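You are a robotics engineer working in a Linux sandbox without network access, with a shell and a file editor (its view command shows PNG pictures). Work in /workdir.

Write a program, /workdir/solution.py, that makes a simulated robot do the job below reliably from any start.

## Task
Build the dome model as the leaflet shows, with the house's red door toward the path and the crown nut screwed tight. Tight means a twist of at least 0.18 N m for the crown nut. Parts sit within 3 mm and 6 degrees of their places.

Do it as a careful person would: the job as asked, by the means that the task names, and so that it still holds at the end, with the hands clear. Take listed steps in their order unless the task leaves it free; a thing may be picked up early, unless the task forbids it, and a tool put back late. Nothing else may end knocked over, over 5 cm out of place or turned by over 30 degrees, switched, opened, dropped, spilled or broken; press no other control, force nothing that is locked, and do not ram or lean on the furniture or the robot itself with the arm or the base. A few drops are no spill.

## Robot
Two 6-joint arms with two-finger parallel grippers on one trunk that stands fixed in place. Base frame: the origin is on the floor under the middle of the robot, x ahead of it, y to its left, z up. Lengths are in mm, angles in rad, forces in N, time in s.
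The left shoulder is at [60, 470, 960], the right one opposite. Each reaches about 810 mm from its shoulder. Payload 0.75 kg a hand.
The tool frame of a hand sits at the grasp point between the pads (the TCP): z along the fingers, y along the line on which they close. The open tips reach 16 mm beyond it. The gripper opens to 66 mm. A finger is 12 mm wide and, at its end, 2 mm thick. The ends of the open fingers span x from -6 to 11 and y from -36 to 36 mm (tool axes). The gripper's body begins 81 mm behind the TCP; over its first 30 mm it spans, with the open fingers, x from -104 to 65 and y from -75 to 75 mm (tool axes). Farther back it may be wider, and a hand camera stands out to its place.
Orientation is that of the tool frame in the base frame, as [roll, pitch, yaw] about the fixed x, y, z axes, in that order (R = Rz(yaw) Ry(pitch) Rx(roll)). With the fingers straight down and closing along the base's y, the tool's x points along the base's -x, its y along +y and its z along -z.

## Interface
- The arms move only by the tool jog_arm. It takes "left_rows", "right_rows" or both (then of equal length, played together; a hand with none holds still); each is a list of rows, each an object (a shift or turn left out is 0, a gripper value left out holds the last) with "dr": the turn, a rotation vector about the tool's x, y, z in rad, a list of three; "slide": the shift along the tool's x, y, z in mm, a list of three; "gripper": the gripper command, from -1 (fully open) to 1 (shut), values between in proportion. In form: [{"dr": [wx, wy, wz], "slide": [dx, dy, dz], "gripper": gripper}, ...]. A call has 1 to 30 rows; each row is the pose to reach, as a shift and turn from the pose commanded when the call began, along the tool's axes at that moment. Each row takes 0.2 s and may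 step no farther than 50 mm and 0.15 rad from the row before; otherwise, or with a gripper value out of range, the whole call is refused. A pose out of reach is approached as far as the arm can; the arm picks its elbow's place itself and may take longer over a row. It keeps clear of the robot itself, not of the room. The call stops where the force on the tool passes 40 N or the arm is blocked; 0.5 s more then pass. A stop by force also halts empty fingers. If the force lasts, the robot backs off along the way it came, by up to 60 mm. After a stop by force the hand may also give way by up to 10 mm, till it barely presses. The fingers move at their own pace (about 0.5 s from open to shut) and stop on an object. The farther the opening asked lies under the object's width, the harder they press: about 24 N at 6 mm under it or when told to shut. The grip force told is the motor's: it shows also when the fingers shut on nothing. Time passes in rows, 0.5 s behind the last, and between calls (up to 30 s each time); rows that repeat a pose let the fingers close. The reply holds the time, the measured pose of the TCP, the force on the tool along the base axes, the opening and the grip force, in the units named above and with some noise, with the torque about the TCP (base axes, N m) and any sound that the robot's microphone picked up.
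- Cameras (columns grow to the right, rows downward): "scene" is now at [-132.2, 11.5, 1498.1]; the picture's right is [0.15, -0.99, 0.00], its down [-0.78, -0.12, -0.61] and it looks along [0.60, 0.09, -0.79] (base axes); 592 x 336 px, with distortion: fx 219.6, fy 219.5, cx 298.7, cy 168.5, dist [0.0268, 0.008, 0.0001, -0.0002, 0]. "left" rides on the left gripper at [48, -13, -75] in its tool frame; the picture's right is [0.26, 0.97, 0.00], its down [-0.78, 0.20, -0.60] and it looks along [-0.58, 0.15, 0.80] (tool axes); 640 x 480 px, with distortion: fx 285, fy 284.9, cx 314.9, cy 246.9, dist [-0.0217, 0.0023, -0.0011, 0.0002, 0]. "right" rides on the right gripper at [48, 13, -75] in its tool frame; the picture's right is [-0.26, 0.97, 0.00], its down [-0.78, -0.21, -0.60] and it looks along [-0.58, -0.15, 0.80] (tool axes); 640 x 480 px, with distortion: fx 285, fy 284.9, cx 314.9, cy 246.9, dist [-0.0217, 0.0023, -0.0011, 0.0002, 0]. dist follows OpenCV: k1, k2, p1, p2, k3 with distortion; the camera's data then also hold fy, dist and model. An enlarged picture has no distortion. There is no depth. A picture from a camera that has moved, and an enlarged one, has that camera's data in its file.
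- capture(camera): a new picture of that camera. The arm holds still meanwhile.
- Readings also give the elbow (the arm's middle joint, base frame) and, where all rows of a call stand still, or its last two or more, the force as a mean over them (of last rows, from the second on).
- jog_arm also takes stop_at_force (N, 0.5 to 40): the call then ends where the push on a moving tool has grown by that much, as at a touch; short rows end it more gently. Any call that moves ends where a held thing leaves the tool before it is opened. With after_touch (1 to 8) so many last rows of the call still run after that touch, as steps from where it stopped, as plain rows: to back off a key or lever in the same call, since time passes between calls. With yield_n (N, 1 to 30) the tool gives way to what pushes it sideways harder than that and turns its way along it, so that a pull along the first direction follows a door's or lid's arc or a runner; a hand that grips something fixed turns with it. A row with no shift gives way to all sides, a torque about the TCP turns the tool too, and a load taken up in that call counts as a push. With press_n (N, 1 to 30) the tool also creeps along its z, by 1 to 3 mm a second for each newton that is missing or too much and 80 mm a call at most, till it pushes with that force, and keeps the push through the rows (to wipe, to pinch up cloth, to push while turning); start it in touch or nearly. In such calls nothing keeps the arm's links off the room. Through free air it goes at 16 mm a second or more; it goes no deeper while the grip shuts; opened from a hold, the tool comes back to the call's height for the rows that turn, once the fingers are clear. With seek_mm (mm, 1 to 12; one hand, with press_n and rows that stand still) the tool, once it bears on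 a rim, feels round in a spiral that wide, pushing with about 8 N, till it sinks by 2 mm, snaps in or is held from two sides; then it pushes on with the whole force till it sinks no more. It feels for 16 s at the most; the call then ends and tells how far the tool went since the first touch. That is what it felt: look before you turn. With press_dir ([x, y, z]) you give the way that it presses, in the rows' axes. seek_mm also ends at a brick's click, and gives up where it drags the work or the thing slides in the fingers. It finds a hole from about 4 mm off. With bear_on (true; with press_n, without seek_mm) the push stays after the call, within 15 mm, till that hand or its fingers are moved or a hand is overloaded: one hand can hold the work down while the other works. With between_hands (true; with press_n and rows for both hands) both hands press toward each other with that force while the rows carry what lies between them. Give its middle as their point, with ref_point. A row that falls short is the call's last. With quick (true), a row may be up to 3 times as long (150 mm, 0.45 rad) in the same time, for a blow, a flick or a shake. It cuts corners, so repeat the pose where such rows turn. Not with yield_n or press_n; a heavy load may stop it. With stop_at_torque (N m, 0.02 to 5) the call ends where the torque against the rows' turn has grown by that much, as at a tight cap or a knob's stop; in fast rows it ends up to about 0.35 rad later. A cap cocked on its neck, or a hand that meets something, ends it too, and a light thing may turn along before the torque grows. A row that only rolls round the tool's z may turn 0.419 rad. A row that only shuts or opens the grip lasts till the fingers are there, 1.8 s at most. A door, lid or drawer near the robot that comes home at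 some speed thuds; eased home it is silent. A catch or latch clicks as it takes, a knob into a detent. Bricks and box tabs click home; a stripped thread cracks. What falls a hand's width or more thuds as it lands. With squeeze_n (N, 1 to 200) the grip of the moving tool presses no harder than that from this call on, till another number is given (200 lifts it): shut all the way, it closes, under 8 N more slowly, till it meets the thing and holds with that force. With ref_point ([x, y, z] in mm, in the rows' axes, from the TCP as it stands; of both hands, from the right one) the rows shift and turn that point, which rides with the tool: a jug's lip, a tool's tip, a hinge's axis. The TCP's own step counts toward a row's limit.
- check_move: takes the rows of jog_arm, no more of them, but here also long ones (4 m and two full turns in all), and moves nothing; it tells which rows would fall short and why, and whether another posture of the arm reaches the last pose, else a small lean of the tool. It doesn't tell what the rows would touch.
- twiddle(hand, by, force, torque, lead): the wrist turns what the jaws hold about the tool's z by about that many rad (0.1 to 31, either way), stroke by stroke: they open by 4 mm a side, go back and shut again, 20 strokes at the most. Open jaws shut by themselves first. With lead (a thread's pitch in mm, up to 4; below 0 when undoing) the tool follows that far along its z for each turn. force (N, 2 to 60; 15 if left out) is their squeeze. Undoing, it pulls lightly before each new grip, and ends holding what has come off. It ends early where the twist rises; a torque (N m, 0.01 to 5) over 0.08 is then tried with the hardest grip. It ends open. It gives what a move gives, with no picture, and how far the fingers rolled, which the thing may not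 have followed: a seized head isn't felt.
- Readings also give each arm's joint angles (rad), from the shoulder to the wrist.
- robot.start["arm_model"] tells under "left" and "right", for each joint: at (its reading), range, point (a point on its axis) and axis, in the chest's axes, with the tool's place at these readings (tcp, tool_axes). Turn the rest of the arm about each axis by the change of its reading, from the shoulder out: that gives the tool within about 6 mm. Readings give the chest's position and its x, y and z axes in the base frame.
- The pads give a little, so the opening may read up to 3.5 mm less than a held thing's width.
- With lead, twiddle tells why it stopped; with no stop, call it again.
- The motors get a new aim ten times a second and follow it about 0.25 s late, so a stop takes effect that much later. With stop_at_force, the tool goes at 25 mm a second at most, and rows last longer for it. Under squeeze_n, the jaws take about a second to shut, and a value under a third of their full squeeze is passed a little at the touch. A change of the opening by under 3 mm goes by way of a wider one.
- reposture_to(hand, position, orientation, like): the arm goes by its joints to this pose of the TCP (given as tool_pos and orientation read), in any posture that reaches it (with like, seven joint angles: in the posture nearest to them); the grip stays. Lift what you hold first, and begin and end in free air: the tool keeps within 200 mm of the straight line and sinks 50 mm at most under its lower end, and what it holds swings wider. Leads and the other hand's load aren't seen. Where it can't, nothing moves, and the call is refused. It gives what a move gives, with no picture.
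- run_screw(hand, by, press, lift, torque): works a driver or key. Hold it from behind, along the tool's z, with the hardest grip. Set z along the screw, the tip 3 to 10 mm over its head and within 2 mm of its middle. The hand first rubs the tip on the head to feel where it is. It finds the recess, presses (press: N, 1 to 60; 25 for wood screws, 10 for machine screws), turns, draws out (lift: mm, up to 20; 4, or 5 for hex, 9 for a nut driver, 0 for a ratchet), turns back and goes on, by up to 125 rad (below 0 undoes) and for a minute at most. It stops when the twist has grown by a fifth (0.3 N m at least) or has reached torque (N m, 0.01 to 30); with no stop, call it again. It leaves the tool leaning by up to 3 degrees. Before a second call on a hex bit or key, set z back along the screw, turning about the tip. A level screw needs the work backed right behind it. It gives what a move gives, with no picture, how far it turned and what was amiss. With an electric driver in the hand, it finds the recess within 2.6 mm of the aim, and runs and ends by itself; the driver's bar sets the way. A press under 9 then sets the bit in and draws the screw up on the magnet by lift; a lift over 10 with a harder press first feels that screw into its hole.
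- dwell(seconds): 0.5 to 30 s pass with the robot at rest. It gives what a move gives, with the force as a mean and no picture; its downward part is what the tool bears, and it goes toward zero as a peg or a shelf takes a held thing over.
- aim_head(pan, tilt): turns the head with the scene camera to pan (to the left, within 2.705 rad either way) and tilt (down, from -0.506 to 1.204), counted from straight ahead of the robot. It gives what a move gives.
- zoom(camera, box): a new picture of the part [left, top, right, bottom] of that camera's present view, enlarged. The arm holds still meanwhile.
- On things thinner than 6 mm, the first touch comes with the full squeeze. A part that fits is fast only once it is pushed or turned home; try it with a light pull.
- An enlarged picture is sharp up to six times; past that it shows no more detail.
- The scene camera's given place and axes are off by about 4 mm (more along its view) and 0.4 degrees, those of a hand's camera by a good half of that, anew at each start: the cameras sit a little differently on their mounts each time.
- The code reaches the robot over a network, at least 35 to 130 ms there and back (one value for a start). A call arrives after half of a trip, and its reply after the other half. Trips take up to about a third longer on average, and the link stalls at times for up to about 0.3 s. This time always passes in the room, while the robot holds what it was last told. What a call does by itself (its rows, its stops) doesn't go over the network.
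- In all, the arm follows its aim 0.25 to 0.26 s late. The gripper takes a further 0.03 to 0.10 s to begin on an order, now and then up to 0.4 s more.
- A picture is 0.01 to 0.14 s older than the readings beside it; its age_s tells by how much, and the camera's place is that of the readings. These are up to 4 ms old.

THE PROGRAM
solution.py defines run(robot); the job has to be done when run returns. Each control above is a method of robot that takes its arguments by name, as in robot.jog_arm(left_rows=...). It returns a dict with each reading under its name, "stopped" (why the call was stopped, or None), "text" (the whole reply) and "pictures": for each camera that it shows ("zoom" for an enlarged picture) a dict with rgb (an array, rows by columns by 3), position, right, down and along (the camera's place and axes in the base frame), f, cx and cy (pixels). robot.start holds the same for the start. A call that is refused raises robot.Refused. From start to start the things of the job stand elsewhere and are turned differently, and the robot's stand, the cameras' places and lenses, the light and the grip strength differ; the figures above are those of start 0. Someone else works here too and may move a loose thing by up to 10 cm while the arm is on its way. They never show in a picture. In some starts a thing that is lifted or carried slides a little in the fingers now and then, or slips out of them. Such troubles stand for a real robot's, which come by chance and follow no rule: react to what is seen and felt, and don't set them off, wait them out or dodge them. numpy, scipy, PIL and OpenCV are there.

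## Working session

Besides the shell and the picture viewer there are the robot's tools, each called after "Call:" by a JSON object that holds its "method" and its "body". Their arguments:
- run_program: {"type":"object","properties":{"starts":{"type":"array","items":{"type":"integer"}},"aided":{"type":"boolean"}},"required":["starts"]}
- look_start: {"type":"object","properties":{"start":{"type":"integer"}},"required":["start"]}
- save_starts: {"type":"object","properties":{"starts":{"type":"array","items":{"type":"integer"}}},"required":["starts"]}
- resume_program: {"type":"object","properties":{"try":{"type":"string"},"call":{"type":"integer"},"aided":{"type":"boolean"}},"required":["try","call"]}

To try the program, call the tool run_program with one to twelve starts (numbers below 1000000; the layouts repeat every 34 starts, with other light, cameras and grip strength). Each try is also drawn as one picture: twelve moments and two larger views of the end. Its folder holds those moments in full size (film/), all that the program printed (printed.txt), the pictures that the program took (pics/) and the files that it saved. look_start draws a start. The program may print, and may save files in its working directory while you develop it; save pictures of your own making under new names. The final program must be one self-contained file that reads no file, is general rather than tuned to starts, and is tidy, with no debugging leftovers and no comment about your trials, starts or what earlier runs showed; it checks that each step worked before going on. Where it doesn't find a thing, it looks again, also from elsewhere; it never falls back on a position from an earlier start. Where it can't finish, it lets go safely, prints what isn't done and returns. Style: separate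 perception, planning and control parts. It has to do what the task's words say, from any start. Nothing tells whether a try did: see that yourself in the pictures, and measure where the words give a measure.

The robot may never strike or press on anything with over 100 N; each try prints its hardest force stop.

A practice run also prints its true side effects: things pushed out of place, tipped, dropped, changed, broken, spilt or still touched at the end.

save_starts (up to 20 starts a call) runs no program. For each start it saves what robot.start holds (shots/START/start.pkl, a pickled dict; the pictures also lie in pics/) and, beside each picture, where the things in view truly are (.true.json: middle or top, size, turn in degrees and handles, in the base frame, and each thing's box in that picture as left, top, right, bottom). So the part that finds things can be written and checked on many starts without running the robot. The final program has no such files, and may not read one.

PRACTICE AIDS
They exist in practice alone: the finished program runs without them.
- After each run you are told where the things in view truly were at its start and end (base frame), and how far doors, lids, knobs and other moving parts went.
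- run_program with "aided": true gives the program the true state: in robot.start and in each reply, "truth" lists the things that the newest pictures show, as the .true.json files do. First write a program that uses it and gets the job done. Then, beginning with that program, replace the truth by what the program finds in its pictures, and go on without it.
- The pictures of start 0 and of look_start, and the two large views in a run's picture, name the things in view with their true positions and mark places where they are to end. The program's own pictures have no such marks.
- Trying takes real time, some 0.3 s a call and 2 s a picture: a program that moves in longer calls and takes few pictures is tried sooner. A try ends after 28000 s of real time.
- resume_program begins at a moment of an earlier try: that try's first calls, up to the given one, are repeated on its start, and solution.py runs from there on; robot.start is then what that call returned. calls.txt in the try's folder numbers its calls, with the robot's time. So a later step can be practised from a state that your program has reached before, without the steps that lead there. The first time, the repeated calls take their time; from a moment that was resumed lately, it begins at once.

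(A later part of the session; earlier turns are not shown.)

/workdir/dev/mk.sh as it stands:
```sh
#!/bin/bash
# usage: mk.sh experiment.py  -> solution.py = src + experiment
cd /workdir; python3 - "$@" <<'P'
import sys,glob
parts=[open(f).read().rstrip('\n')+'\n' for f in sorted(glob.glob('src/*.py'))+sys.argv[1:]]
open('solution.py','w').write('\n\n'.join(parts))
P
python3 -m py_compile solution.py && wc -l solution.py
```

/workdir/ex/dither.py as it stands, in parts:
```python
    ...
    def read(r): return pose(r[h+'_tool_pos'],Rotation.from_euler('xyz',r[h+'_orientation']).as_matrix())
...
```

```bash
cd "/tmp/mock_18_slide=0.03_seed=1"; grep -n "" log.txt | sed -n '/step roof pick/,$p' | head -70 | cut -c1-210
```

```text
59:[78] step roof pick 0.10 right [ 0.  0. 16.] 50.0 0.2s
60:   [80] look right: base:0.85/286 rack:0.76/120 roof:0.85/75 tree:0.85/34 rib:0.86/26 tree:0.82/22 rib:0.86/18 house:0.85/12
61:   [83] look right: roof:0.86/110
62:   [85] grip 49.0514584450618 50.0 0 [-0.02 -0.16 -0.06  0.01 -0.01  0.02]
63:   [87] look right: roof:0.87/87
64:   in hand [-0.06  0.06  0.06  0.05  0.14  0.02] w 49.0514584450618
65:[87] step roof set in -0.34 0.0s
66:!! [87] ## slid roof [-2.32  0.    0.4  -0.   -5.85 -0.  ]
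67:   [89] look right: base:0.85/334 roof:0.83/79
68:   in hand [-2.17  0.02  0.02 -0.   -4.87  0.06] w 49.0514584450618
69:   [91] look left: base:0.83/295 hoop:0.84/64 house:0.71/56 roof:0.85/30 tree:0.87/18 nut:0.83/16
70:   [93] look right: base:0.84/317 roof:0.86/79 house:0.83/36
71:   [94] look left: base:0.86/297 house:0.86/227 roof:0.85/134
72:   in hand [-0.06  0.01  0.16 -0.03 -0.76 -0.06] w 49.0514584450618
73:   [94] measure [ 0.   -0.25 26.73 -0.82  0.02  0.07] stray 0.3 [<lib2.Fit object at 0x7f93f42c19d0>, <lib2.Fit object at 0x7f93f42c1950>]
74:!! [95] ## slid roof [ 1.93  0.    3.68 -0.    1.52  0.  ]
75:   [96] line_up [-0.13  0.12 10.15  0.02  0.02  0.  ] stray 0.2 
76:   [97] enter [-0.11  0.11  0.8   0.02  0.02  0.  ] stray 0.2 True
77:   [99] look right: base:0.84/298 roof:0.61/86 house:0.46/23
78:   [100] look left: base:0.85/284 roof:0.81/135 house:0.85/113
79:   in hand [ 1.88 -0.01  3.62  0.02  1.31 -0.03] w 49.0514584450618
80:   [100] measure [-0.03  2.72 -5.52  1.38  0.04  0.07] stray 2.7 [<lib2.Fit object at 0x7f93f42c1d50>, <lib2.Fit object at 0x7f93f216b4d0>]
81:   [100] seat [-0.03  2.72 -5.52  1.38  0.04  0.07] stray 2.7 True
82:   [103] look right: base:0.74/305 roof:0.11/121 house:0.04/22
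83:   [104] look left: base:0.79/286 house:0.57/102 roof:0.03/93
84:   [105] look right: base:0.77/309 roof:0.12/123 house:0.05/23
85:   [106] look left: base:0.79/280 house:0.59/100 roof:0.13/77
86:== checkpoint 106 recover
87:   [109] look scene: base:0.74/297 rack:0.79/261 mast:0.83/62 house:0.27/47 rib:0.85/44 rib:0.81/42 rib:0.86/41 rib:0.84/40 rib:0.87/39 rib:0.84/38 roof:0.25/25 tree:0.80/18 tree:0.86/15
88:   [110] look scene: base:0.74/298 hoop:0.86/148 house:0.14/31 roof:0.01/26 nut:0.81/25
89:   [112] look left: base:0.78/292 hoop:0.83/112 rack:0.86/90 rib:0.85/79 tree:0.86/50 roof:0.16/32 house:0.21/20 nut:0.78/15
90:   [114] look right: base:0.76/302 rack:0.78/136 house:0.22/32 roof:0.08/32 tree:0.81/23 rib:0.84/23 rib:0.81/22 tree:0.85/20 mast:0.87/14
91:   [115] look left: base:0.80/283 roof:0.12/50 house:0.20/33
92:   [116] look right: base:0.78/290 house:0.32/55 roof:0.12/40
93:   [117] look left: base:0.80/286 roof:0.13/50 house:0.37/19
94:   [118] look right: base:0.78/284 house:0.27/52 roof:0.15/44
95:   inspect house 0.08 roof 0.00
96:== checkpoint 118 roof
97:   [119] look scene: base:0.75/296 rack:0.80/254 mast:0.82/61 house:0.58/48 rib:0.80/34 rib:0.87/25 rib:0.86/22 tree:0.80/18 rib:0.84/18 tree:0.86/16 rib:0.77/7
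98:   [120] look scene: base:0.74/297 hoop:0.85/45 house:0.54/45 nut:0.82/25
99:   [123] admit scene roof False [1.] []
100:   [124] admit scene roof False [1.] []
101:   [125] look scene: base:0.75/300 rack:0.80/265 mast:0.82/62 house:0.59/44 rib:0.85/43 rib:0.79/40 rib:0.86/40 rib:0.84/40 rib:0.87/39 rib:0.85/38 tree:0.80/18 tree:0.86/16
102:   [126] admit scene roof False [ 0.    0.   -0.01 -0.    0.  ] [0. 0. 0.]
103:   [127] admit scene roof False [-0.19  0.02 -0.17 -0.2  -0.19] [ 0.02 -0.03 -0.16]
104:   [128] admit scene roof False [-0.57 -0.44 -0.39 -0.39 -0.58] []
105:   [129] look scene: base:0.75/301 hoop:0.86/147 house:0.56/44 nut:0.81/26
106:   [130] admit scene roof False [-0.19  0.03 -0.18 -0.19 -0.19] [ 0.03 -0.03 -0.2 ]
107:   [132] look right: base:0.74/290 rack:0.81/113 mast:0.82/48 house:0.48/47 rib:0.81/43 hoop:0.86/34 rib:0.77/30 rib:0.79/24 rib:0.83/21 tree:0.86/20 rib:0.79/15 rib:0.71/7
108:   [133] admit right roof False [ 0.   -0.   -0.24 -0.16  0.  ] [-0.01 -0.01 -0.01]
109:   [135] look left: rack:0.83/241 base:0.81/133 mast:0.82/104 rib:0.86/50 rib:0.86/42 rib:0.85/40 rib:0.78/40 tree:0.83/23 tree:0.84/20 rib:0.83/19
110:   [136] admit left roof False [0. 0. 0. 0. 0.] [0. 0. 0.]
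111:   [137] admit left roof False [-0.55 -0.46 -0.35 -0.37 -0.56] []
112:   [138] admit left roof False [0.   0.01 0.01 0.01 0.  ] [0.01 0.01 0.01]
113:   [140] look right: base:0.85/143 hoop:0.86/139 nut:0.84/42
114:   [142] look right: base:0.73/290 rack:0.79/142 hoop:0.86/73 mast:0.80/56 house:0.58/48 rib:0.83/37 rib:0.81/35 rib:0.84/33 rib:0.86/31 rib:0.82/30 rib:0.81/29 tree:0.74/20 tree:0.85/20
115:   [143] admit right roof False [ 0.    0.   -0.2  -0.11 -0.11] [-0.01 -0.01  0.  ]
116:   [144] admit right roof False [-0.38 -0.29 -0.41 -0.39 -0.38] [-0.18]
117:   [146] look left: rack:0.81/204 mast:0.83/76 rib:0.85/48 rib:0.86/26 rib:0.84/9
118:   [147] admit left roof False [0. 0. 0. 0. 0.] [0. 0. 0.]
119:   [149] look right: hoop:0.85/114 nut:0.83/49
120:   [151] look left: base:0.73/293 rack:0.83/231 rib:0.86/77 rib:0.86/70 rib:0.87/60 rib:0.86/52 house:0.60/34 rib:0.85/19
121:   [152] admit left roof False [0. 0. 0. 0. 0.] [ 0.   -0.01  0.  ]
122:   [153] admit left roof False [0. 0. 0. 0. 0.] [-0.01  0.    0.  ]
123:   [155] look right: base:0.83/251 hoop:0.86/154 house:0.79/28 rack:0.86/11
124:   [156] admit right roof False [0.01 0.01 0.01 0.01 0.01] [0.01 0.01 0.01]
125:== checkpoint 156 recover
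126:   [159] look scene: base:0.74/303 rack:0.82/254 mast:0.82/62 house:0.57/48 rib:0.85/44 rib:0.78/41 rib:0.85/40 rib:0.84/40 rib:0.87/39 rib:0.85/38 tree:0.80/18 tree:0.86/16
127:   [160] look scene: base:0.74/302 hoop:0.86/145 house:0.52/48 nut:0.79/26
128:   [161] admit scene roof False [1.] []
```

```bash
cd /workdir; rm -rf /tmp/src_043; cp -r src /tmp/src_043; dev/mk.sh dev/harness.py; python3 -c "import ast;ast.parse(open('solution.py').read())"; df -h /workdir | tail -1
```

```text
3446 solution.py
/dev/vda        252G   13G   69G  16% /
```

Call:
{"method": "run_program", "body": {"starts": [167,156,164,201,136,137,139,140,142,144]}}

```text
start 167: the program ran to its end; ended at 1191 s after 677 calls; force stops 0; side effects: none; picture: runs/044_start167/film.png
truly, at the start (base frame, mm): plywood rib middle [445.0, 350.0, 818.0], turned 180.0 degrees; plywood rib middle [445.0, 313.0, 818.0], turned 180.0 degrees; plywood rib middle [445.0, 276.0, 818.0], turned 180.0 degrees; plywood rib middle [445.0, 239.0, 818.0], turned 180.0 degrees; plywood rib middle [445.0, 207.0, 818.0], turned 178.0 degrees; plywood rib middle [446.0, 162.0, 818.0], turned -177.0 degrees; model tree middle [522.0, 395.0, 770.0], turned 148.0 degrees; model tree middle [268.0, 431.0, 770.0], turned 30.0 degrees; dome mast middle [358.0, 188.0, 803.0], turned -176.0 degrees; model house middle [290.0, -298.0, 756.0], turned -138.0 degrees; house roof middle [227.0, -520.0, 753.0], turned -100.0 degrees; pink hoop middle [450.0, -327.0, 746.0], turned -92.0 degrees; crown nut middle [274.0, -436.0, 748.0], turned -101.0 degrees; round turf base middle [370.0, -50.0, 761.0], turned -90.0 degrees
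truly, at the end (base frame, mm): plywood rib middle [311.0, -14.0, 827.0], turned 151.0 degrees; plywood rib middle [311.0, -81.0, 827.0], turned -149.0 degrees; plywood rib middle [370.0, 20.0, 827.0], turned 91.0 degrees; plywood rib middle [369.0, -115.0, 827.0], turned -89.0 degrees; plywood rib middle [428.0, -14.0, 827.0], turned 31.0 degrees; plywood rib middle [428.0, -82.0, 827.0], turned -29.0 degrees; model tree middle [403.0, -103.0, 788.0], turned 166.0 degrees; model tree middle [402.0, 8.0, 788.0], turned -140.0 degrees; dome mast middle [369.0, -48.0, 834.0], turned 147.0 degrees; model house middle [308.0, -48.0, 774.0], turned -89.0 degrees; house roof middle [308.0, -48.0, 796.0], turned -89.0 degrees; pink hoop middle [371.0, -48.0, 850.0], turned -49.0 degrees; crown nut middle [370.0, -48.0, 904.0], turned 31.0 degrees
The model is built and the crown nut is tight.

start 156: the program ran to its end; ended at 1468 s after 763 calls; force stops 0; side effects: none; picture: runs/044_start156/film.png
truly, at the start (base frame, mm): plywood rib middle [545.0, 450.0, 818.0], turned -180.0 degrees; plywood rib middle [545.0, 413.0, 818.0], turned -180.0 degrees; plywood rib middle [545.0, 376.0, 818.0], turned -180.0 degrees; plywood rib middle [545.0, 339.0, 818.0], turned -180.0 degrees; plywood rib middle [545.0, 302.0, 818.0], turned -180.0 degrees; plywood rib middle [546.0, 265.0, 818.0], turned -178.0 degrees; model tree middle [532.0, 225.0, 770.0], turned 168.0 degrees; model tree middle [293.0, 243.0, 770.0], turned 107.0 degrees; dome mast middle [450.0, 264.0, 810.0], turned 82.0 degrees; model house middle [446.0, -299.0, 756.0], turned 61.0 degrees; house roof middle [329.0, -323.0, 753.0], turned -16.0 degrees; pink hoop middle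 [617.0, -299.0, 746.0], turned -99.0 degrees; crown nut middle [349.0, -204.0, 748.0], turned -172.0 degrees; round turf base middle [470.0, 50.0, 761.0], turned -90.0 degrees
truly, at the end (base frame, mm): plywood rib middle [412.0, 86.0, 827.0], turned 150.0 degrees; plywood rib middle [411.0, 18.0, 827.0], turned -150.0 degrees; plywood rib middle [471.0, 118.0, 827.0], turned 90.0 degrees; plywood rib middle [469.0, -17.0, 827.0], turned -90.0 degrees; plywood rib middle [529.0, 84.0, 827.0], turned 30.0 degrees; plywood rib middle [528.0, 16.0, 827.0], turned -30.0 degrees; model tree middle [503.0, -5.0, 788.0], turned 36.0 degrees; model tree middle [503.0, 106.0, 788.0], turned 58.0 degrees; dome mast middle [470.0, 51.0, 834.0], turned -34.0 degrees; model house middle [408.0, 52.0, 774.0], turned -90.0 degrees; house roof middle [409.0, 52.0, 796.0], turned 90.0 degrees; pink hoop middle [471.0, 51.0, 850.0], turned -9.0 degrees; crown nut middle [470.0, 51.0, 904.0], turned -105.0 degrees
Setback: the rib slid in the fingers
Setback: the right arm stopped: stopped in row 23 (right hand): the held thing left the tool; the commanded pose is now the measured one
The model is built and the crown nut is tight.

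start 164: the program ran to its end; ended at 1279 s after 701 calls; force stops 0; side effects: none; picture: runs/044_start164/film.png
truly, at the start (base frame, mm): plywood rib middle [495.0, 350.0, 818.0], turned -180.0 degrees; plywood rib middle [495.0, 313.0, 818.0], turned -180.0 degrees; plywood rib middle [495.0, 276.0, 818.0], turned -180.0 degrees; plywood rib middle [495.0, 239.0, 818.0], turned -180.0 degrees; plywood rib middle [496.0, 203.0, 818.0], turned 177.0 degrees; plywood rib middle [495.0, 160.0, 818.0], turned -178.0 degrees; model tree middle [451.0, 406.0, 779.0], turned -116.0 degrees; model tree middle [257.0, 186.0, 770.0], turned -146.0 degrees; dome mast middle [407.0, 178.0, 803.0], turned 173.0 degrees; model house middle [287.0, -239.0, 756.0], turned -68.0 degrees; house roof middle [499.0, -262.0, 753.0], turned -107.0 degrees; pink hoop middle [496.0, -454.0, 746.0], turned 21.0 degrees; crown nut middle [275.0, -429.0, 748.0], turned -6.0 degrees; round turf base middle [420.0, -50.0, 761.0], turned -90.0 degrees; leaflet middle [765.0, -156.0, 873.0], turned -88.0 degrees
truly, at the end (base frame, mm): plywood rib middle [362.0, -16.0, 827.0], turned 150.0 degrees; plywood rib middle [361.0, -83.0, 827.0], turned -150.0 degrees; plywood rib middle [421.0, 18.0, 827.0], turned 90.0 degrees; plywood rib middle [419.0, -117.0, 827.0], turned -90.0 degrees; plywood rib middle [479.0, -17.0, 827.0], turned 31.0 degrees; plywood rib middle [478.0, -85.0, 827.0], turned -30.0 degrees; model tree middle [453.0, 6.0, 788.0], turned -82.0 degrees; model tree middle [453.0, -106.0, 788.0], turned 5.0 degrees; dome mast middle [420.0, -50.0, 834.0], turned 147.0 degrees; model house middle [358.0, -50.0, 774.0], turned -90.0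 degrees; house roof middle [359.0, -49.0, 796.0], turned -90.0 degrees; pink hoop middle [420.0, -49.0, 850.0], turned -113.0 degrees; crown nut middle [420.0, -50.0, 904.0], turned 139.0 degrees
Setback: the right hand lost sight of the house
The model is built and the crown nut is tight.

start 201: the program ran to its end; ended at 1196 s after 685 calls; force stops 0; side effects: none; picture: runs/044_start201/film.png
truly, at the start (base frame, mm): plywood rib middle [445.0, 350.0, 818.0], turned 180.0 degrees; plywood rib middle [445.0, 313.0, 818.0], turned 180.0 degrees; plywood rib middle [445.0, 276.0, 818.0], turned 180.0 degrees; plywood rib middle [445.0, 239.0, 818.0], turned 180.0 degrees; plywood rib middle [445.0, 207.0, 818.0], turned 178.0 degrees; plywood rib middle [446.0, 162.0, 818.0], turned -177.0 degrees; model tree middle [522.0, 395.0, 770.0], turned 148.0 degrees; model tree middle [268.0, 431.0, 770.0], turned 30.0 degrees; dome mast middle [358.0, 188.0, 803.0], turned -176.0 degrees; model house middle [290.0, -298.0, 756.0], turned -138.0 degrees; house roof middle [227.0, -520.0, 753.0], turned -100.0 degrees; pink hoop middle [450.0, -327.0, 746.0], turned -92.0 degrees; crown nut middle [274.0, -436.0, 748.0], turned -101.0 degrees; round turf base middle [370.0, -50.0, 761.0], turned -90.0 degrees; leaflet middle [707.0, -139.0, 873.0], turned -96.0 degrees
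truly, at the end (base frame, mm): plywood rib middle [310.0, -14.0, 827.0], turned 151.0 degrees; plywood rib middle [311.0, -81.0, 827.0], turned -150.0 degrees; plywood rib middle [369.0, 21.0, 827.0], turned 91.0 degrees; plywood rib middle [369.0, -115.0, 827.0], turned -89.0 degrees; plywood rib middle [429.0, -14.0, 827.0], turned 31.0 degrees; plywood rib middle [428.0, -82.0, 827.0], turned -29.0 degrees; model tree middle [402.0, -104.0, 788.0], turned 163.0 degrees; model tree middle [402.0, 8.0, 788.0], turned -134.0 degrees; dome mast middle [369.0, -48.0, 834.0], turned 147.0 degrees; model house middle [307.0, -49.0, 774.0], turned -90.0 degrees; house roof middle [307.0, -49.0, 796.0], turned -90.0 degrees; pink hoop middle [369.0, -47.0, 850.0], turned -47.0 degrees; crown nut middle [369.0, -48.0, 904.0], turned 29.0 degrees
The model is built and the crown nut is tight.

start 136: the program ran to its end; ended at 1479 s after 778 calls; force stops 0; side effects: none; picture: runs/044_start136/film.png
truly, at the start (base frame, mm): plywood rib middle [645.0, 400.0, 818.0], turned 180.0 degrees; plywood rib middle [645.0, 363.0, 818.0], turned 180.0 degrees; plywood rib middle [645.0, 326.0, 818.0], turned 180.0 degrees; plywood rib middle [645.0, 289.0, 818.0], turned 180.0 degrees; plywood rib middle [645.0, 252.0, 818.0], turned 180.0 degrees; plywood rib middle [645.0, 215.0, 818.0], turned 180.0 degrees; model tree middle [502.0, 181.0, 770.0], turned -121.0 degrees; model tree middle [603.0, 513.0, 770.0], turned 85.0 degrees; dome mast middle [469.0, 480.0, 816.0], turned 108.0 degrees; model house middle [403.0, -230.0, 756.0], turned -11.0 degrees; house roof middle [550.0, -217.0, 753.0], turned -73.0 degrees; pink hoop middle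 [595.0, -395.0, 746.0], turned -1.0 degrees; crown nut middle [412.0, -369.0, 748.0], turned 69.0 degrees; round turf base middle [570.0, 0.0, 761.0], turned -90.0 degrees
truly, at the end (base frame, mm): plywood rib middle [511.0, 33.0, 827.0], turned 150.0 degrees; plywood rib middle [510.0, -34.0, 827.0], turned -151.0 degrees; plywood rib middle [571.0, 66.0, 827.0], turned 90.0 degrees; plywood rib middle [567.0, -69.0, 827.0], turned -91.0 degrees; plywood rib middle [628.0, 30.0, 827.0], turned 30.0 degrees; plywood rib middle [627.0, -37.0, 827.0], turned -30.0 degrees; model tree middle [601.0, -59.0, 788.0], turned -169.0 degrees; model tree middle [603.0, 53.0, 788.0], turned 132.0 degrees; dome mast middle [569.0, -2.0, 834.0], turned 26.0 degrees; model house middle [508.0, 0.0, 774.0], turned -91.0 degrees; house roof middle [508.0, 0.0, 796.0], turned -91.0 degrees; pink hoop middle [569.0, -1.0, 850.0], turned -51.0 degrees; crown nut middle [569.0, -2.0, 904.0], turned 6.0 degrees
The model is built and the crown nut is tight.

start 137: the program ran to its end; ended at 1538 s after 821 calls; force stops 0; side effects: none; picture: runs/044_start137/film.png
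truly, at the start (base frame, mm): plywood rib middle [645.0, 400.0, 818.0], turned -180.0 degrees; plywood rib middle [645.0, 363.0, 818.0], turned -180.0 degrees; plywood rib middle [645.0, 326.0, 818.0], turned -180.0 degrees; plywood rib middle [645.0, 289.0, 818.0], turned -180.0 degrees; plywood rib middle [645.0, 252.0, 818.0], turned -180.0 degrees; plywood rib middle [645.0, 215.0, 818.0], turned -180.0 degrees; model tree middle [391.0, 259.0, 770.0], turned -31.0 degrees; model tree middle [535.0, 518.0, 770.0], turned 168.0 degrees; dome mast middle [517.0, 233.0, 816.0], turned -49.0 degrees; model house middle [495.0, -509.0, 756.0], turned 96.0 degrees; house roof middle [406.0, -518.0, 753.0], turned 58.0 degrees; pink hoop middle [602.0, -295.0, 746.0], turned -7.0 degrees; crown nut middle [409.0, -329.0, 748.0], turned 42.0 degrees
truly, at the end (base frame, mm): plywood rib middle [512.0, 34.0, 827.0], turned 150.0 degrees; plywood rib middle [511.0, -33.0, 827.0], turned -150.0 degrees; plywood rib middle [571.0, 67.0, 827.0], turned 90.0 degrees; plywood rib middle [569.0, -68.0, 827.0], turned -90.0 degrees; plywood rib middle [629.0, 33.0, 827.0], turned 30.0 degrees; plywood rib middle [628.0, -35.0, 827.0], turned -30.0 degrees; model tree middle [603.0, -56.0, 788.0], turned -47.0 degrees; model tree middle [603.0, 56.0, 788.0], turned -132.0 degrees; dome mast middle [570.0, 0.0, 834.0], turned -94.0 degrees; model house middle [508.0, 0.0, 774.0], turned -90.0 degrees; house roof middle [508.0, 0.0, 796.0], turned -90.0 degrees; pink hoop middle [570.0, 0.0, 850.0], turned 83.0 degrees; crown nut middle [570.0, 0.0, 904.0], turned 140.0 degrees
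The model is built and the crown nut is tight.

start 139: the program ran to its end; ended at 1510 s after 808 calls; force stops 0; side effects: none; picture: runs/044_start139/film.png
truly, at the start (base frame, mm): plywood rib middle [645.0, 400.0, 818.0], turned 180.0 degrees; plywood rib middle [645.0, 363.0, 818.0], turned 180.0 degrees; plywood rib middle [645.0, 326.0, 818.0], turned 180.0 degrees; plywood rib middle [645.0, 289.0, 818.0], turned 180.0 degrees; plywood rib middle [645.0, 252.0, 818.0], turned 180.0 degrees; plywood rib middle [645.0, 215.0, 818.0], turned 180.0 degrees; model tree middle [545.0, 293.0, 770.0], turned 172.0 degrees; model tree middle [549.0, 194.0, 770.0], turned -165.0 degrees; dome mast middle [636.0, 521.0, 816.0], turned 146.0 degrees; model house middle [486.0, -495.0, 756.0], turned 4.0 degrees; house roof middle [414.0, -269.0, 753.0], turned 119.0 degrees; pink hoop middle [588.0, -303.0, 746.0], turned -90.0 degrees; crown nut middle [416.0, -402.0, 748.0], turned -17.0 degrees; round turf base middle [570.0, 0.0, 761.0], turned -90.0 degrees
truly, at the end (base frame, mm): plywood rib middle [510.0, 33.0, 827.0], turned 151.0 degrees; plywood rib middle [510.0, -34.0, 827.0], turned -150.0 degrees; plywood rib middle [569.0, 67.0, 827.0], turned 90.0 degrees; plywood rib middle [568.0, -68.0, 827.0], turned -89.0 degrees; plywood rib middle [628.0, 33.0, 827.0], turned 31.0 degrees; plywood rib middle [627.0, -36.0, 827.0], turned -30.0 degrees; model tree middle [601.0, 55.0, 788.0], turned 121.0 degrees; model tree middle [602.0, -57.0, 788.0], turned -165.0 degrees; dome mast middle [568.0, -1.0, 834.0], turned 147.0 degrees; model house middle [507.0, -1.0, 774.0], turned -90.0 degrees; house roof middle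 [507.0, 0.0, 796.0], turned -90.0 degrees; pink hoop middle [569.0, -1.0, 850.0], turned -28.0 degrees; crown nut middle [568.0, -1.0, 904.0], turned -106.0 degrees
The model is built and the crown nut is tight.

start 140: the program ran to its end; ended at 1468 s after 797 calls; force stops 0; side effects: none; picture: runs/044_start140/film.png
truly, at the start (base frame, mm): plywood rib middle [595.0, 400.0, 818.0], turned 180.0 degrees; plywood rib middle [595.0, 363.0, 818.0], turned 180.0 degrees; plywood rib middle [595.0, 326.0, 818.0], turned 180.0 degrees; plywood rib middle [595.0, 289.0, 818.0], turned 180.0 degrees; plywood rib middle [595.0, 252.0, 818.0], turned 180.0 degrees; plywood rib middle [595.0, 215.0, 818.0], turned 180.0 degrees; model tree middle [340.0, 159.0, 770.0], turned 7.0 degrees; model tree middle [339.0, 276.0, 770.0], turned -22.0 degrees; dome mast middle [477.0, 198.0, 816.0], turned -114.0 degrees; model house middle [334.0, -3.0, 756.0], turned 93.0 degrees; house roof middle [397.0, -245.0, 753.0], turned 163.0 degrees; pink hoop middle [576.0, -272.0, 746.0], turned 91.0 degrees; crown nut middle [432.0, -486.0, 748.0], turned -178.0 degrees; round turf base middle [520.0, 0.0, 761.0], turned -90.0 degrees
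truly, at the end (base frame, mm): plywood rib middle [461.0, 35.0, 827.0], turned 151.0 degrees; plywood rib middle [461.0, -32.0, 827.0], turned -149.0 degrees; plywood rib middle [519.0, 70.0, 827.0], turned 91.0 degrees; plywood rib middle [520.0, -66.0, 827.0], turned -89.0 degrees; plywood rib middle [578.0, 36.0, 827.0], turned 31.0 degrees; plywood rib middle [578.0, -31.0, 827.0], turned -28.0 degrees; model tree middle [554.0, -53.0, 788.0], turned 37.0 degrees; model tree middle [551.0, 58.0, 788.0], turned 45.0 degrees; dome mast middle [519.0, 2.0, 834.0], turned -152.0 degrees; model house middle [458.0, 1.0, 774.0], turned -89.0 degrees; house roof middle [458.0, 1.0, 796.0], turned -89.0 degrees; pink hoop middle [518.0, 2.0, 850.0], turned -176.0 degrees; crown nut middle [519.0, 2.0, 904.0], turned -54.0 degrees
The model is built and the crown nut is tight.

start 142: the program ran to its end; ended at 1393 s after 752 calls; force stops 0; side effects: none; picture: runs/044_start142/film.png
truly, at the start (base frame, mm): plywood rib middle [595.0, 400.0, 818.0], turned -180.0 degrees; plywood rib middle [595.0, 363.0, 818.0], turned -180.0 degrees; plywood rib middle [595.0, 326.0, 818.0], turned -180.0 degrees; plywood rib middle [595.0, 289.0, 818.0], turned -180.0 degrees; plywood rib middle [595.0, 252.0, 818.0], turned -180.0 degrees; plywood rib middle [595.0, 215.0, 818.0], turned -180.0 degrees; model tree middle [338.0, 407.0, 770.0], turned 168.0 degrees; model tree middle [484.0, 425.0, 770.0], turned -177.0 degrees; dome mast middle [360.0, 285.0, 816.0], turned -54.0 degrees; model house middle [626.0, -207.0, 756.0], turned -109.0 degrees; house roof middle [375.0, -433.0, 753.0], turned -179.0 degrees; pink hoop middle [603.0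, -416.0, 746.0], turned 103.0 degrees; crown nut middle [419.0, -345.0, 748.0], turned 178.0 degrees; round turf base middle [520.0, 0.0, 761.0], turned -90.0 degrees
truly, at the end (base frame, mm): plywood rib middle [460.0, 33.0, 827.0], turned 151.0 degrees; plywood rib middle [459.0, -34.0, 827.0], turned -149.0 degrees; plywood rib middle [518.0, 67.0, 827.0], turned 90.0 degrees; plywood rib middle [518.0, -69.0, 827.0], turned -89.0 degrees; plywood rib middle [576.0, 33.0, 827.0], turned 31.0 degrees; plywood rib middle [576.0, -35.0, 827.0], turned -29.0 degrees; model tree middle [551.0, -57.0, 788.0], turned -101.0 degrees; model tree middle [551.0, 55.0, 788.0], turned -161.0 degrees; dome mast middle [518.0, -1.0, 834.0], turned -153.0 degrees; model house middle [456.0, -1.0, 774.0], turned -90.0 degrees; house roof middle [457.0, 0.0, 796.0], turned -90.0 degrees; pink hoop middle [518.0, 0.0, 850.0], turned -142.0 degrees; crown nut middle [518.0, -1.0, 904.0], turned 111.0 degrees
The model is built and the crown nut is tight.

start 144: the program ran to its end; ended at 1116 s after 641 calls; force stops 0; side effects: none; picture: runs/044_start144/film.png
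truly, at the start (base frame, mm): plywood rib middle [495.0, 500.0, 818.0], turned 180.0 degrees; plywood rib middle [495.0, 463.0, 818.0], turned 180.0 degrees; plywood rib middle [495.0, 426.0, 818.0], turned 180.0 degrees; plywood rib middle [495.0, 389.0, 818.0], turned 180.0 degrees; plywood rib middle [495.0, 352.0, 818.0], turned 180.0 degrees; plywood rib middle [495.0, 315.0, 818.0], turned 180.0 degrees; model tree middle [403.0, 308.0, 770.0], turned -65.0 degrees; model tree middle [311.0, 322.0, 779.0], turned -115.0 degrees; dome mast middle [353.0, 566.0, 816.0], turned 150.0 degrees; model house middle [359.0, -291.0, 756.0], turned 33.0 degrees; house roof middle [333.0, -127.0, 753.0], turned 17.0 degrees; pink hoop middle [555.0, -284.0, 746.0], turned 77.0 degrees; crown nut middle [525.0, -104.0, 748.0], turned 13.0 degrees; round turf base middle [420.0, 100.0, 761.0], turned -90.0 degrees; leaflet middle [744.0, 128.0, 873.0], turned -83.0 degrees
truly, at the end (base frame, mm): plywood rib middle [364.0, 143.0, 830.0], turned 143.0 degrees; plywood rib middle [354.0, 75.0, 829.0], turned -157.0 degrees; plywood rib middle [427.0, 168.0, 829.0], turned 83.0 degrees; plywood rib middle [408.0, 32.0, 829.0], turned -96.0 degrees; plywood rib middle [482.0, 126.0, 829.0], turned 23.0 degrees; plywood rib middle [472.0, 58.0, 828.0], turned -37.0 degrees; model tree middle [443.0, 41.0, 788.0], turned -152.0 degrees; model tree middle [458.0, 152.0, 788.0], turned -137.0 degrees; dome mast middle [418.0, 100.0, 836.0], turned -162.0 degrees; model house middle [356.0, 109.0, 774.0], turned -97.0 degrees; house roof middle [356.0, 109.0, 796.0], turned 83.0 degrees; pink hoop middle [418.0, 100.0, 852.0], turned 160.0 degrees; crown nut middle [418.0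, 100.0, 906.0], turned -9.0 degrees
The model is built and the crown nut is tight.
```

```bash
cd /workdir; cat src/m_screw.py; sed -n '/checkpoint [0-9]* screw/,$p' runs/044_start144/log.txt | cut -c1-200 | tail -90
```

```text
# =============================================================================
# Control: screwing the nut tight
# =============================================================================

class Screwing:
    """Runs the nut down the stud stroke by stroke, and tightens it.

    The fingers squeeze so that they slip on the nut well above the twist asked for, but before the model turns along.
    """

    SQUEEZE, IDLE, TIGHT, GAP = 24, 0.06, 0.38, 41.0

    def __init__(self, skills, nut):
        self.skills, self.belief, self.nut, self.mast = skills, skills.belief, nut, nut.parent
        self.swing = best_swing(self.belief, nut, apply(self.mast.pose, THREAD_END * UP))
        self.hand, self.watcher, self.turn = skills.hands[self.swing.side], "scene", self.swing.first
        self.frame = {thing: thing.local for thing in self.belief.things if thing.shape in (MAST, RIB)}

    @property
    def point(self):
        """The underside of the nut, on the axis on which the mast belongs."""
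        return np.append(apply(self.belief.base.pose, (TURF + THREAD_END) * UP)[:2], self.nut.pose[2, 3])

    @property
    def thread_left(self):
        """The angle by which the nut is still short of its seat."""
        return (self.nut.local[2, 3] - THREAD_END) / PITCH * 2 * np.pi

    @property
    def held(self):
        return 20 < self.hand.arm.width < 39

    @property
    def miss(self):
        """How far the pads are from where they should be."""
        return apply(self.hand.arm.pose, PAD) - apply(self.tool(self.turn), PAD)

    @property
    def twist(self):
        """The twist on the nut, from the share of it that the last joint bears."""
        torque = self.skills.link.reply[self.hand.side + "_ft_torque"]
        return -(self.hand.arm.pose[:3, 2] @ torque) / np.cos(self.swing.lean)

    def tool(self, turn, lift=0.0):
        return self.swing.tools(self.point + lift * UP, [turn])[0]

    def arc(self, end, lift=0.0):
        turns = np.linspace(self.turn, end, int(abs(end - self.turn) / (3 * DEG)) + 2)
        return solve_joints(self.hand.side, self.swing.tools(self.point + lift * UP, turns))

    def advance(self, depth):
        """Takes the nut to be so much farther down, as far as the thread allows."""
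        height = self.nut.local[2, 3]
        self.nut.local = shifted(self.nut.local, UP * (np.clip(height - depth, THREAD_END, THREAD_START) - height))

    def measure(self, names):
        """Looks how far down the nut is."""
        belief = self.belief
        self.skills.jolted()
        belief.loosen(self.nut, spread((0.1, 0.1, 0.5), 0.1))
        for thing, local in self.frame.items():
            sigmas = spread((0.2, 0.2, 0.5), (0.7, 0.7, 3)) if thing is self.mast else spread(0.4, 0.8)
            belief.put(thing, belief.base, local, sigmas)
        dome = [thing for thing in belief.things if thing.shape in (BASE, MAST, RIB, HOOP, NUT)]
        fits = [self.skills.eyes.look(name, dome, self.nut.middle, 110) for name in names]
        self.advance(0)
        return any(fit.saw(self.nut, 10) for fit in fits)

    def get_ready(self):
        skills, swing, hand = self.skills, self.swing, self.hand
        if swing.angle < 20 * DEG:
            raise Setback("no hand can turn the nut")
        tools = np.array([self.tool(turn) for turn in np.linspace(swing.last, swing.first, 5)])
        skills.make_room(hand.side, tools)
        skills.move(hand, solve_joints(hand.side, self.tool(swing.last, 35)), self.GAP)
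        self.turn, side = swing.last, OTHER[hand.side]
        if skills.watch(side, apply(self.nut.pose, [2 * UP, 8 * UP]), lambda ways: 2 * ways[:, 2],
                        solve_joints(hand.side, tools), [self.nut, self.mast], elevations=(20, 33)):
            self.watcher = side
        else:
            skills.rest(side)
        for name in (self.watcher, hand.side):
            skills.eyes.look(name, self.belief.things)
        hand.glide(self.tool(self.turn, 18))
        if not self.measure([hand.side, self.watcher]):
            raise Setback("the nut does not show on the stud")

    def swing_back(self, turn):
        """Opens the fingers, takes them back over the nut and lowers them round it."""
        hand = self.hand
        descent = solve_joints(hand.side, np.array([self.tool(turn, lift) for lift in (18, 12, 7, 3, 0)]))
        hand.play([*eased([hand.arm.joints, *self.arc(turn, 18)]), *descent], wait=True, gripper=finger_command(self.GAP))
        self.turn = turn
        for attempt in range(7):
            miss, ease = self.miss, 1 + 0.1 * attempt
            if -1.3 < miss[2] / ease < 2.4 and norm(miss[:2]) / ease < 2.5:
                return
            if miss[2] > 0 and attempt % 3 < 2:
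                hand.carry_on([shifted(hand.arm.pose, -share * miss) for share in (0, 0.4, 0.8)])
            else:
                hand.run_up(self.tool(turn, 18), self.tool(turn, 1))
        raise Setback("the fingers do not get round the nut")

    def step_back(self, lift):
        """Lets go of the nut and looks at it with both cameras; tells whether it showed."""
        self.hand.set_fingers(self.GAP)
        self.hand.glide(self.tool(self.turn, lift), learn=False)
        return self.measure([self.watcher, self.hand.side])

    def grip(self, turn):
        for _ in range(3):
            self.swing_back(turn)
            self.hand.set_fingers(0, squeeze=self.SQUEEZE)
            if self.held:
                return
            self.step_back(18)
        raise Setback("the fingers slide off the nut")

    def stroke(self, angle):
        """Turns the nut, bearing down lightly."""
        hand, rows = self.hand, eased(self.arc(self.turn - angle), 30)
        rows = np.concatenate([rows, rows[-1:], rows[-1:]])
        torques = np.array([levers(hand.side, q, self.point) @ (-2.5 * UP) for q in rows])
        self.turn -= angle
        hand.play(rows, learn=False, torques=torques)
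        if not self.held:
            raise Setback("the fingers came off the nut")
        self.advance(angle * PITCH / (2 * np.pi))

    def feel(self):
        """Turns on in small steps; tells whether the nut held against the fingers before the stroke ran out.

        It does where the twist is high, or where it has risen and the knurl's corners force the fingers apart.
        """
        widths, twists = [], []
        while self.turn - self.swing.last > 5 * DEG and norm(self.miss[:2]) < 4.5:
            self.stroke(min(8 * DEG, self.turn - self.swing.last))
            widths.append(self.hand.arm.width)
            twists.append(self.twist)
            risen = max(twists) - min(*twists, self.IDLE) > 0.15
            if twists[-1] > self.TIGHT or (risen and 0.9 < widths[-1] - min(widths) < 4):
                return True
        return False

    def run(self):
        """Ends when the nut has held against two grips and is seen on its seat."""
        self.get_ready()
        swing, felt = self.swing, 0
        for _ in range(int((self.thread_left + 4 * np.pi) / swing.angle) + 6):
            free = 0 if felt else min(self.thread_left - 0.6 * np.pi, swing.angle)
            self.grip(swing.first if free > 0 else min(swing.first, swing.last + 120 * DEG))
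            if free > 10 * DEG:
                self.stroke(free)
            felt += self.feel()
            if felt == 2:
                break
            self.measure([self.watcher])
        if not (self.step_back(35) and self.thread_left < 1.4 * np.pi and felt == 2):
            raise Setback("the nut does not come tight on its seat")
== checkpoint 515 screw
   [522] look right: base:0.74/231 hoop:0.77/134 rack:0.76/127 rib:0.73/55 rib:0.78/43 mast:0.75/37 rib:0.69/35 nut:0.64/23 rib:0.83/23 roof:0.70/17 house:0.40/15 tree:0.69/12
   [523] look left: hoop:0.83/218 base:0.79/172 rack:0.55/123 rib:0.85/50 mast:0.65/48 rib:0.79/45 rib:0.82/35 rib:0.75/23 tree:0.82/22 rib:0.69/18 rib:0.62/11 nut:0.56/10
   [525] look left: hoop:0.81/226 base:0.77/192 rib:0.86/54 rib:0.82/48 rib:0.84/41 mast:0.71/39 rib:0.83/23 nut:0.72/19 rib:0.75/18 rib:0.85/11
   [526] look right: base:0.78/172 hoop:0.73/166 rib:0.81/73 mast:0.84/53 rib:0.78/53 rib:0.82/47 rib:0.72/44 nut:0.68/36 rib:0.87/21 rib:0.85/20
   nut True 144.11 mast [-0.22 -0.04 17.78 -0.    0.11] base [-1.33 -2.01  0.74]
   swing left 0.0 474.99999999999994 175.0 right
   [534] stroke 300 to 175 twist 0.01 w 23.6 20.2 [-0.95 -0.04 -1.08]
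   [535] look right: hoop:0.69/170 base:0.77/168 rib:0.82/69 rib:0.80/54 rib:0.79/51 mast:0.82/50 rib:0.70/44 rib:0.86/27 nut:0.71/25 rib:0.77/14
   nut True 143.23 mast [-0.21 -0.06 18.01  0.34 -0.02] base [-1.58 -2.05  0.52]
   [542] stroke 300 to 175 twist 0.04 w 25.1 18.7 [-1.69  1.21 -1.62]
   [543] look right: hoop:0.67/171 base:0.78/168 rib:0.78/74 rib:0.69/53 mast:0.82/52 rib:0.84/50 rib:0.72/45 rib:0.86/27 nut:0.63/26 rib:0.82/14
   nut True 142.38 mast [-0.16 -0.04 18.04 -0.82 -0.07] base [-1.94 -1.86  0.62]
   [550] stroke 300 to 175 twist 0.06 w 23.6 19.1 [-2.03  0.7  -1.59]
   [551] look right: base:0.77/176 hoop:0.73/176 rib:0.81/74 mast:0.83/51 rib:0.76/51 rib:0.84/47 rib:0.70/44 nut:0.68/27 rib:0.87/20 rib:0.77/16
   nut True 141.58 mast [-0.21 -0.06 18.03 -0.03  0.17] base [-1.65 -2.11  0.6 ]
   [558] stroke 300 to 175 twist 0.03 w 25.1 19.7 [-0.73 -0.04 -1.7 ]
   [559] look right: hoop:0.70/176 base:0.77/170 rib:0.77/78 rib:0.78/51 mast:0.82/49 rib:0.83/47 rib:0.76/45 nut:0.67/27 rib:0.86/21 rib:0.86/15
   nut True 140.78 mast [-0.22 -0.07 17.99  0.47  0.2 ] base [-1.38 -2.26  0.56]
   [566] stroke 300 to 175 twist 0.02 w 23.6 19.5 [ 0.18  0.27 -3.42]
   [567] look right: hoop:0.74/176 base:0.77/167 rib:0.81/72 rib:0.80/58 mast:0.84/51 rib:0.81/47 rib:0.72/44 rib:0.86/25 nut:0.68/18 rib:0.80/15
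   nut True 139.89 mast [-0.2  -0.04 18.04  0.17  0.06] base [-1.43 -2.29  0.49]
   [574] stroke 300 to 175 twist 0.01 w 25.1 19.4 [ 0.48  0.79 -2.16]
   [575] look right: hoop:0.61/174 base:0.76/172 rib:0.78/73 rib:0.66/56 mast:0.82/55 rib:0.74/48 rib:0.84/47 rib:0.83/24 rib:0.79/20 nut:0.66/18
   nut True 139.11 mast [-0.13  0.01 18.21 -0.04  0.26] base [-1.72 -2.77  0.41]
   [582] stroke 219 to 256 twist 0.05 w 23.6 19.6 [ 0.12  1.32 -2.21]
   [583] stroke 8 to 248 twist 0.01 w 23.6 19.6 [ 0.32  1.28 -1.89]
   [584] stroke 8 to 240 twist 0.02 w 23.6 20.0 [ 0.17  1.49 -1.88]
   [585] stroke 8 to 232 twist 0.04 w 23.6 19.3 [ 0.03  1.74 -1.95]
   [586] stroke 8 to 224 twist 0.03 w 23.6 19.2 [-0.27  1.86 -1.93]
   [587] stroke 8 to 216 twist 0.01 w 23.6 19.4 [-0.94  2.04 -1.93]
   [588] stroke 8 to 208 twist 0.06 w 23.6 18.8 [-0.61  1.61 -2.02]
   [589] stroke 8 to 200 twist 0.06 w 23.6 20.1 [-0.24  1.02 -2.1 ]
   [590] stroke 8 to 192 twist 0.00 w 23.6 19.8 [-0.43  1.01 -2.09]
   [591] stroke 8 to 184 twist 0.08 w 23.6 19.5 [-0.25  0.71 -1.86]
   [592] stroke 8 to 176 twist 0.06 w 23.6 18.7 [-0.05  0.39 -1.64]
   [593] look right: base:0.77/178 hoop:0.67/178 rib:0.79/72 rib:0.71/54 mast:0.83/50 rib:0.84/48 rib:0.70/47 rib:0.85/25 nut:0.65/17 rib:0.86/16
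   nut True 138.35 mast [-0.17 -0.01 18.27  0.37  0.25] base [-1.5  -2.69  0.39]
   [597] stroke 8 to 287 twist 0.07 w 25.1 20.0 [-0.62  0.91 -3.18]
   [598] stroke 8 to 279 twist 0.04 w 25.1 19.3 [-0.56  1.44 -0.67]
   [599] stroke 8 to 271 twist 0.00 w 25.1 19.6 [-0.57  1.36 -1.15]
   [600] stroke 8 to 263 twist 0.08 w 25.1 19.5 [-0.76  0.73 -1.83]
   [601] stroke 8 to 255 twist 0.03 w 25.1 19.4 [-0.76  0.85 -1.62]
   [602] stroke 8 to 247 twist 0.02 w 25.1 20.0 [-1.04  1.1  -2.19]
   [603] stroke 8 to 239 twist 0.05 w 25.1 19.3 [-0.99  1.01 -1.89]
   [604] stroke 8 to 231 twist 0.08 w 25.1 19.8 [-0.83  0.96 -2.7 ]
   [605] stroke 8 to 223 twist 0.06 w 25.1 19.5 [-0.66  0.62 -2.62]
   [606] stroke 8 to 215 twist 0.05 w 25.1 19.4 [-0.59  0.6  -2.72]
   [607] stroke 8 to 207 twist 0.14 w 25.1 19.6 [-0.67  0.34 -2.63]
   [608] stroke 8 to 199 twist 0.10 w 25.5 20.4 [-0.92  0.16 -2.44]
   [609] stroke 8 to 191 twist 0.10 w 25.1 19.6 [-0.36  0.76 -2.75]
   [610] stroke 8 to 183 twist -0.02 w 24.3 17.4 [-1.31  0.92 -2.77]
   [611] stroke 8 to 175 twist 0.11 w 23.6 17.2 [-1.21  0.62 -2.56]
   [612] look right: base:0.76/175 hoop:0.67/173 rib:0.81/71 rib:0.77/57 mast:0.85/49 rib:0.82/48 rib:0.76/46 rib:0.86/29 rib:0.80/19 nut:0.55/18
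   nut True 138.2 mast [-0.13  0.02 18.27  0.1   0.43] base [-1.66 -2.83  0.45]
   [616] stroke 8 to 287 twist 0.17 w 25.5 20.5 [-0.39  0.84 -0.35]
   [617] stroke 8 to 279 twist 0.06 w 25.1 19.7 [ 0.03 -0.7  -0.73]
   [618] stroke 8 to 271 twist -0.01 w 24.3 18.1 [-0.44 -1.05 -1.14]
   [619] stroke 8 to 263 twist 0.08 w 23.6 18.0 [-0.7   0.54 -0.86]
   [620] stroke 8 to 255 twist 0.22 w 23.6 18.2 [-0.54  0.34 -0.95]
   [621] stroke 8 to 247 twist 0.30 w 23.9 18.4 [-0.84  0.78 -1.08]
   [622] stroke 8 to 239 twist 0.25 w 24.7 21.8 [-0.97 -0.07 -1.06]
   [623] look right: base:0.75/179 hoop:0.67/170 rib:0.78/69 rib:0.81/55 mast:0.85/50 rib:0.83/46 rib:0.76/43 rib:0.85/24 rib:0.85/17 nut:0.62/14
   nut True 138.2 mast [-0.14  0.02 18.21  0.14  0.31] base [-1.59 -2.81  0.45]
   [626] stroke 8 to 287 twist -0.01 w 23.6 19.5 [-1.66  1.86 -1.7 ]
   [627] stroke 8 to 279 twist 0.34 w 23.9 20.3 [-1.01  1.31 -1.89]
   [628] stroke 8 to 271 twist 0.24 w 24.7 20.0 [-0.77  0.85 -1.8 ]
   [631] look right: base:0.67/166 hoop:0.50/159 rib:0.75/89 rib:0.83/66 mast:0.85/53 rib:0.83/51 rib:0.70/42 rib:0.56/32 nut:0.53/31
   [632] look left: base:0.73/244 hoop:0.74/218 mast:0.78/73 rib:0.76/47 rib:0.80/40 rib:0.81/37 rib:0.53/36 rib:0.78/11 nut:0.65/10 rib:0.72/10
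   nut True 138.46 mast [-0.2  -0.01 19.06  0.5   0.34] base [-3.46 -0.9  -6.84]
   [635] look left: base:0.69/285 rack:0.59/171 hoop:0.36/120 rib:0.44/66 rib:0.66/51 rib:0.51/39 rib:0.58/38 mast:0.69/28 roof:0.75/25 house:0.41/23 rib:0.62/15 tree:0.65/13 nut:0.52/13 rib:0.58/9
   [637] look right: base:0.64/253 hoop:0.78/128 rib:0.70/56 rack:0.65/53 rib:0.71/45 rib:0.61/37 tree:0.79/23 rib:0.68/22 house:0.55/19 roof:0.70/16 nut:0.76/14 rib:0.76/14 mast:0.52/13
   [638] look left: base:0.59/281 hoop:0.79/204 rib:0.68/110 rib:0.80/83 rib:0.73/70 rib:0.78/68 mast:0.76/39 roof:0.81/30 rib:0.77/29 house:0.69/27 rib:0.76/26 tree:0.77/23 nut:0.54/14
   [639] look right: base:0.63/279 hoop:0.81/225 rib:0.71/82 rib:0.81/75 rib:0.81/64 rib:0.83/41 tree:0.78/33 mast:0.49/31 roof:0.79/26 nut:0.66/19 rib:0.84/18 house:0.77/15 rib:0.19/12
   inspect house 0.33 roof 0.20 right tree 0.14 left tree 0.25 mast 0.67 rib 1 0.28 rib 2 0.68 rib 3 0.48 rib 4 0.59 rib 5 0.47 rib 6 0.51 hoop 0.48 crown nut 0.14
== checkpoint 639 screw
!! [641] The model is built and the crown nut is tight.
```

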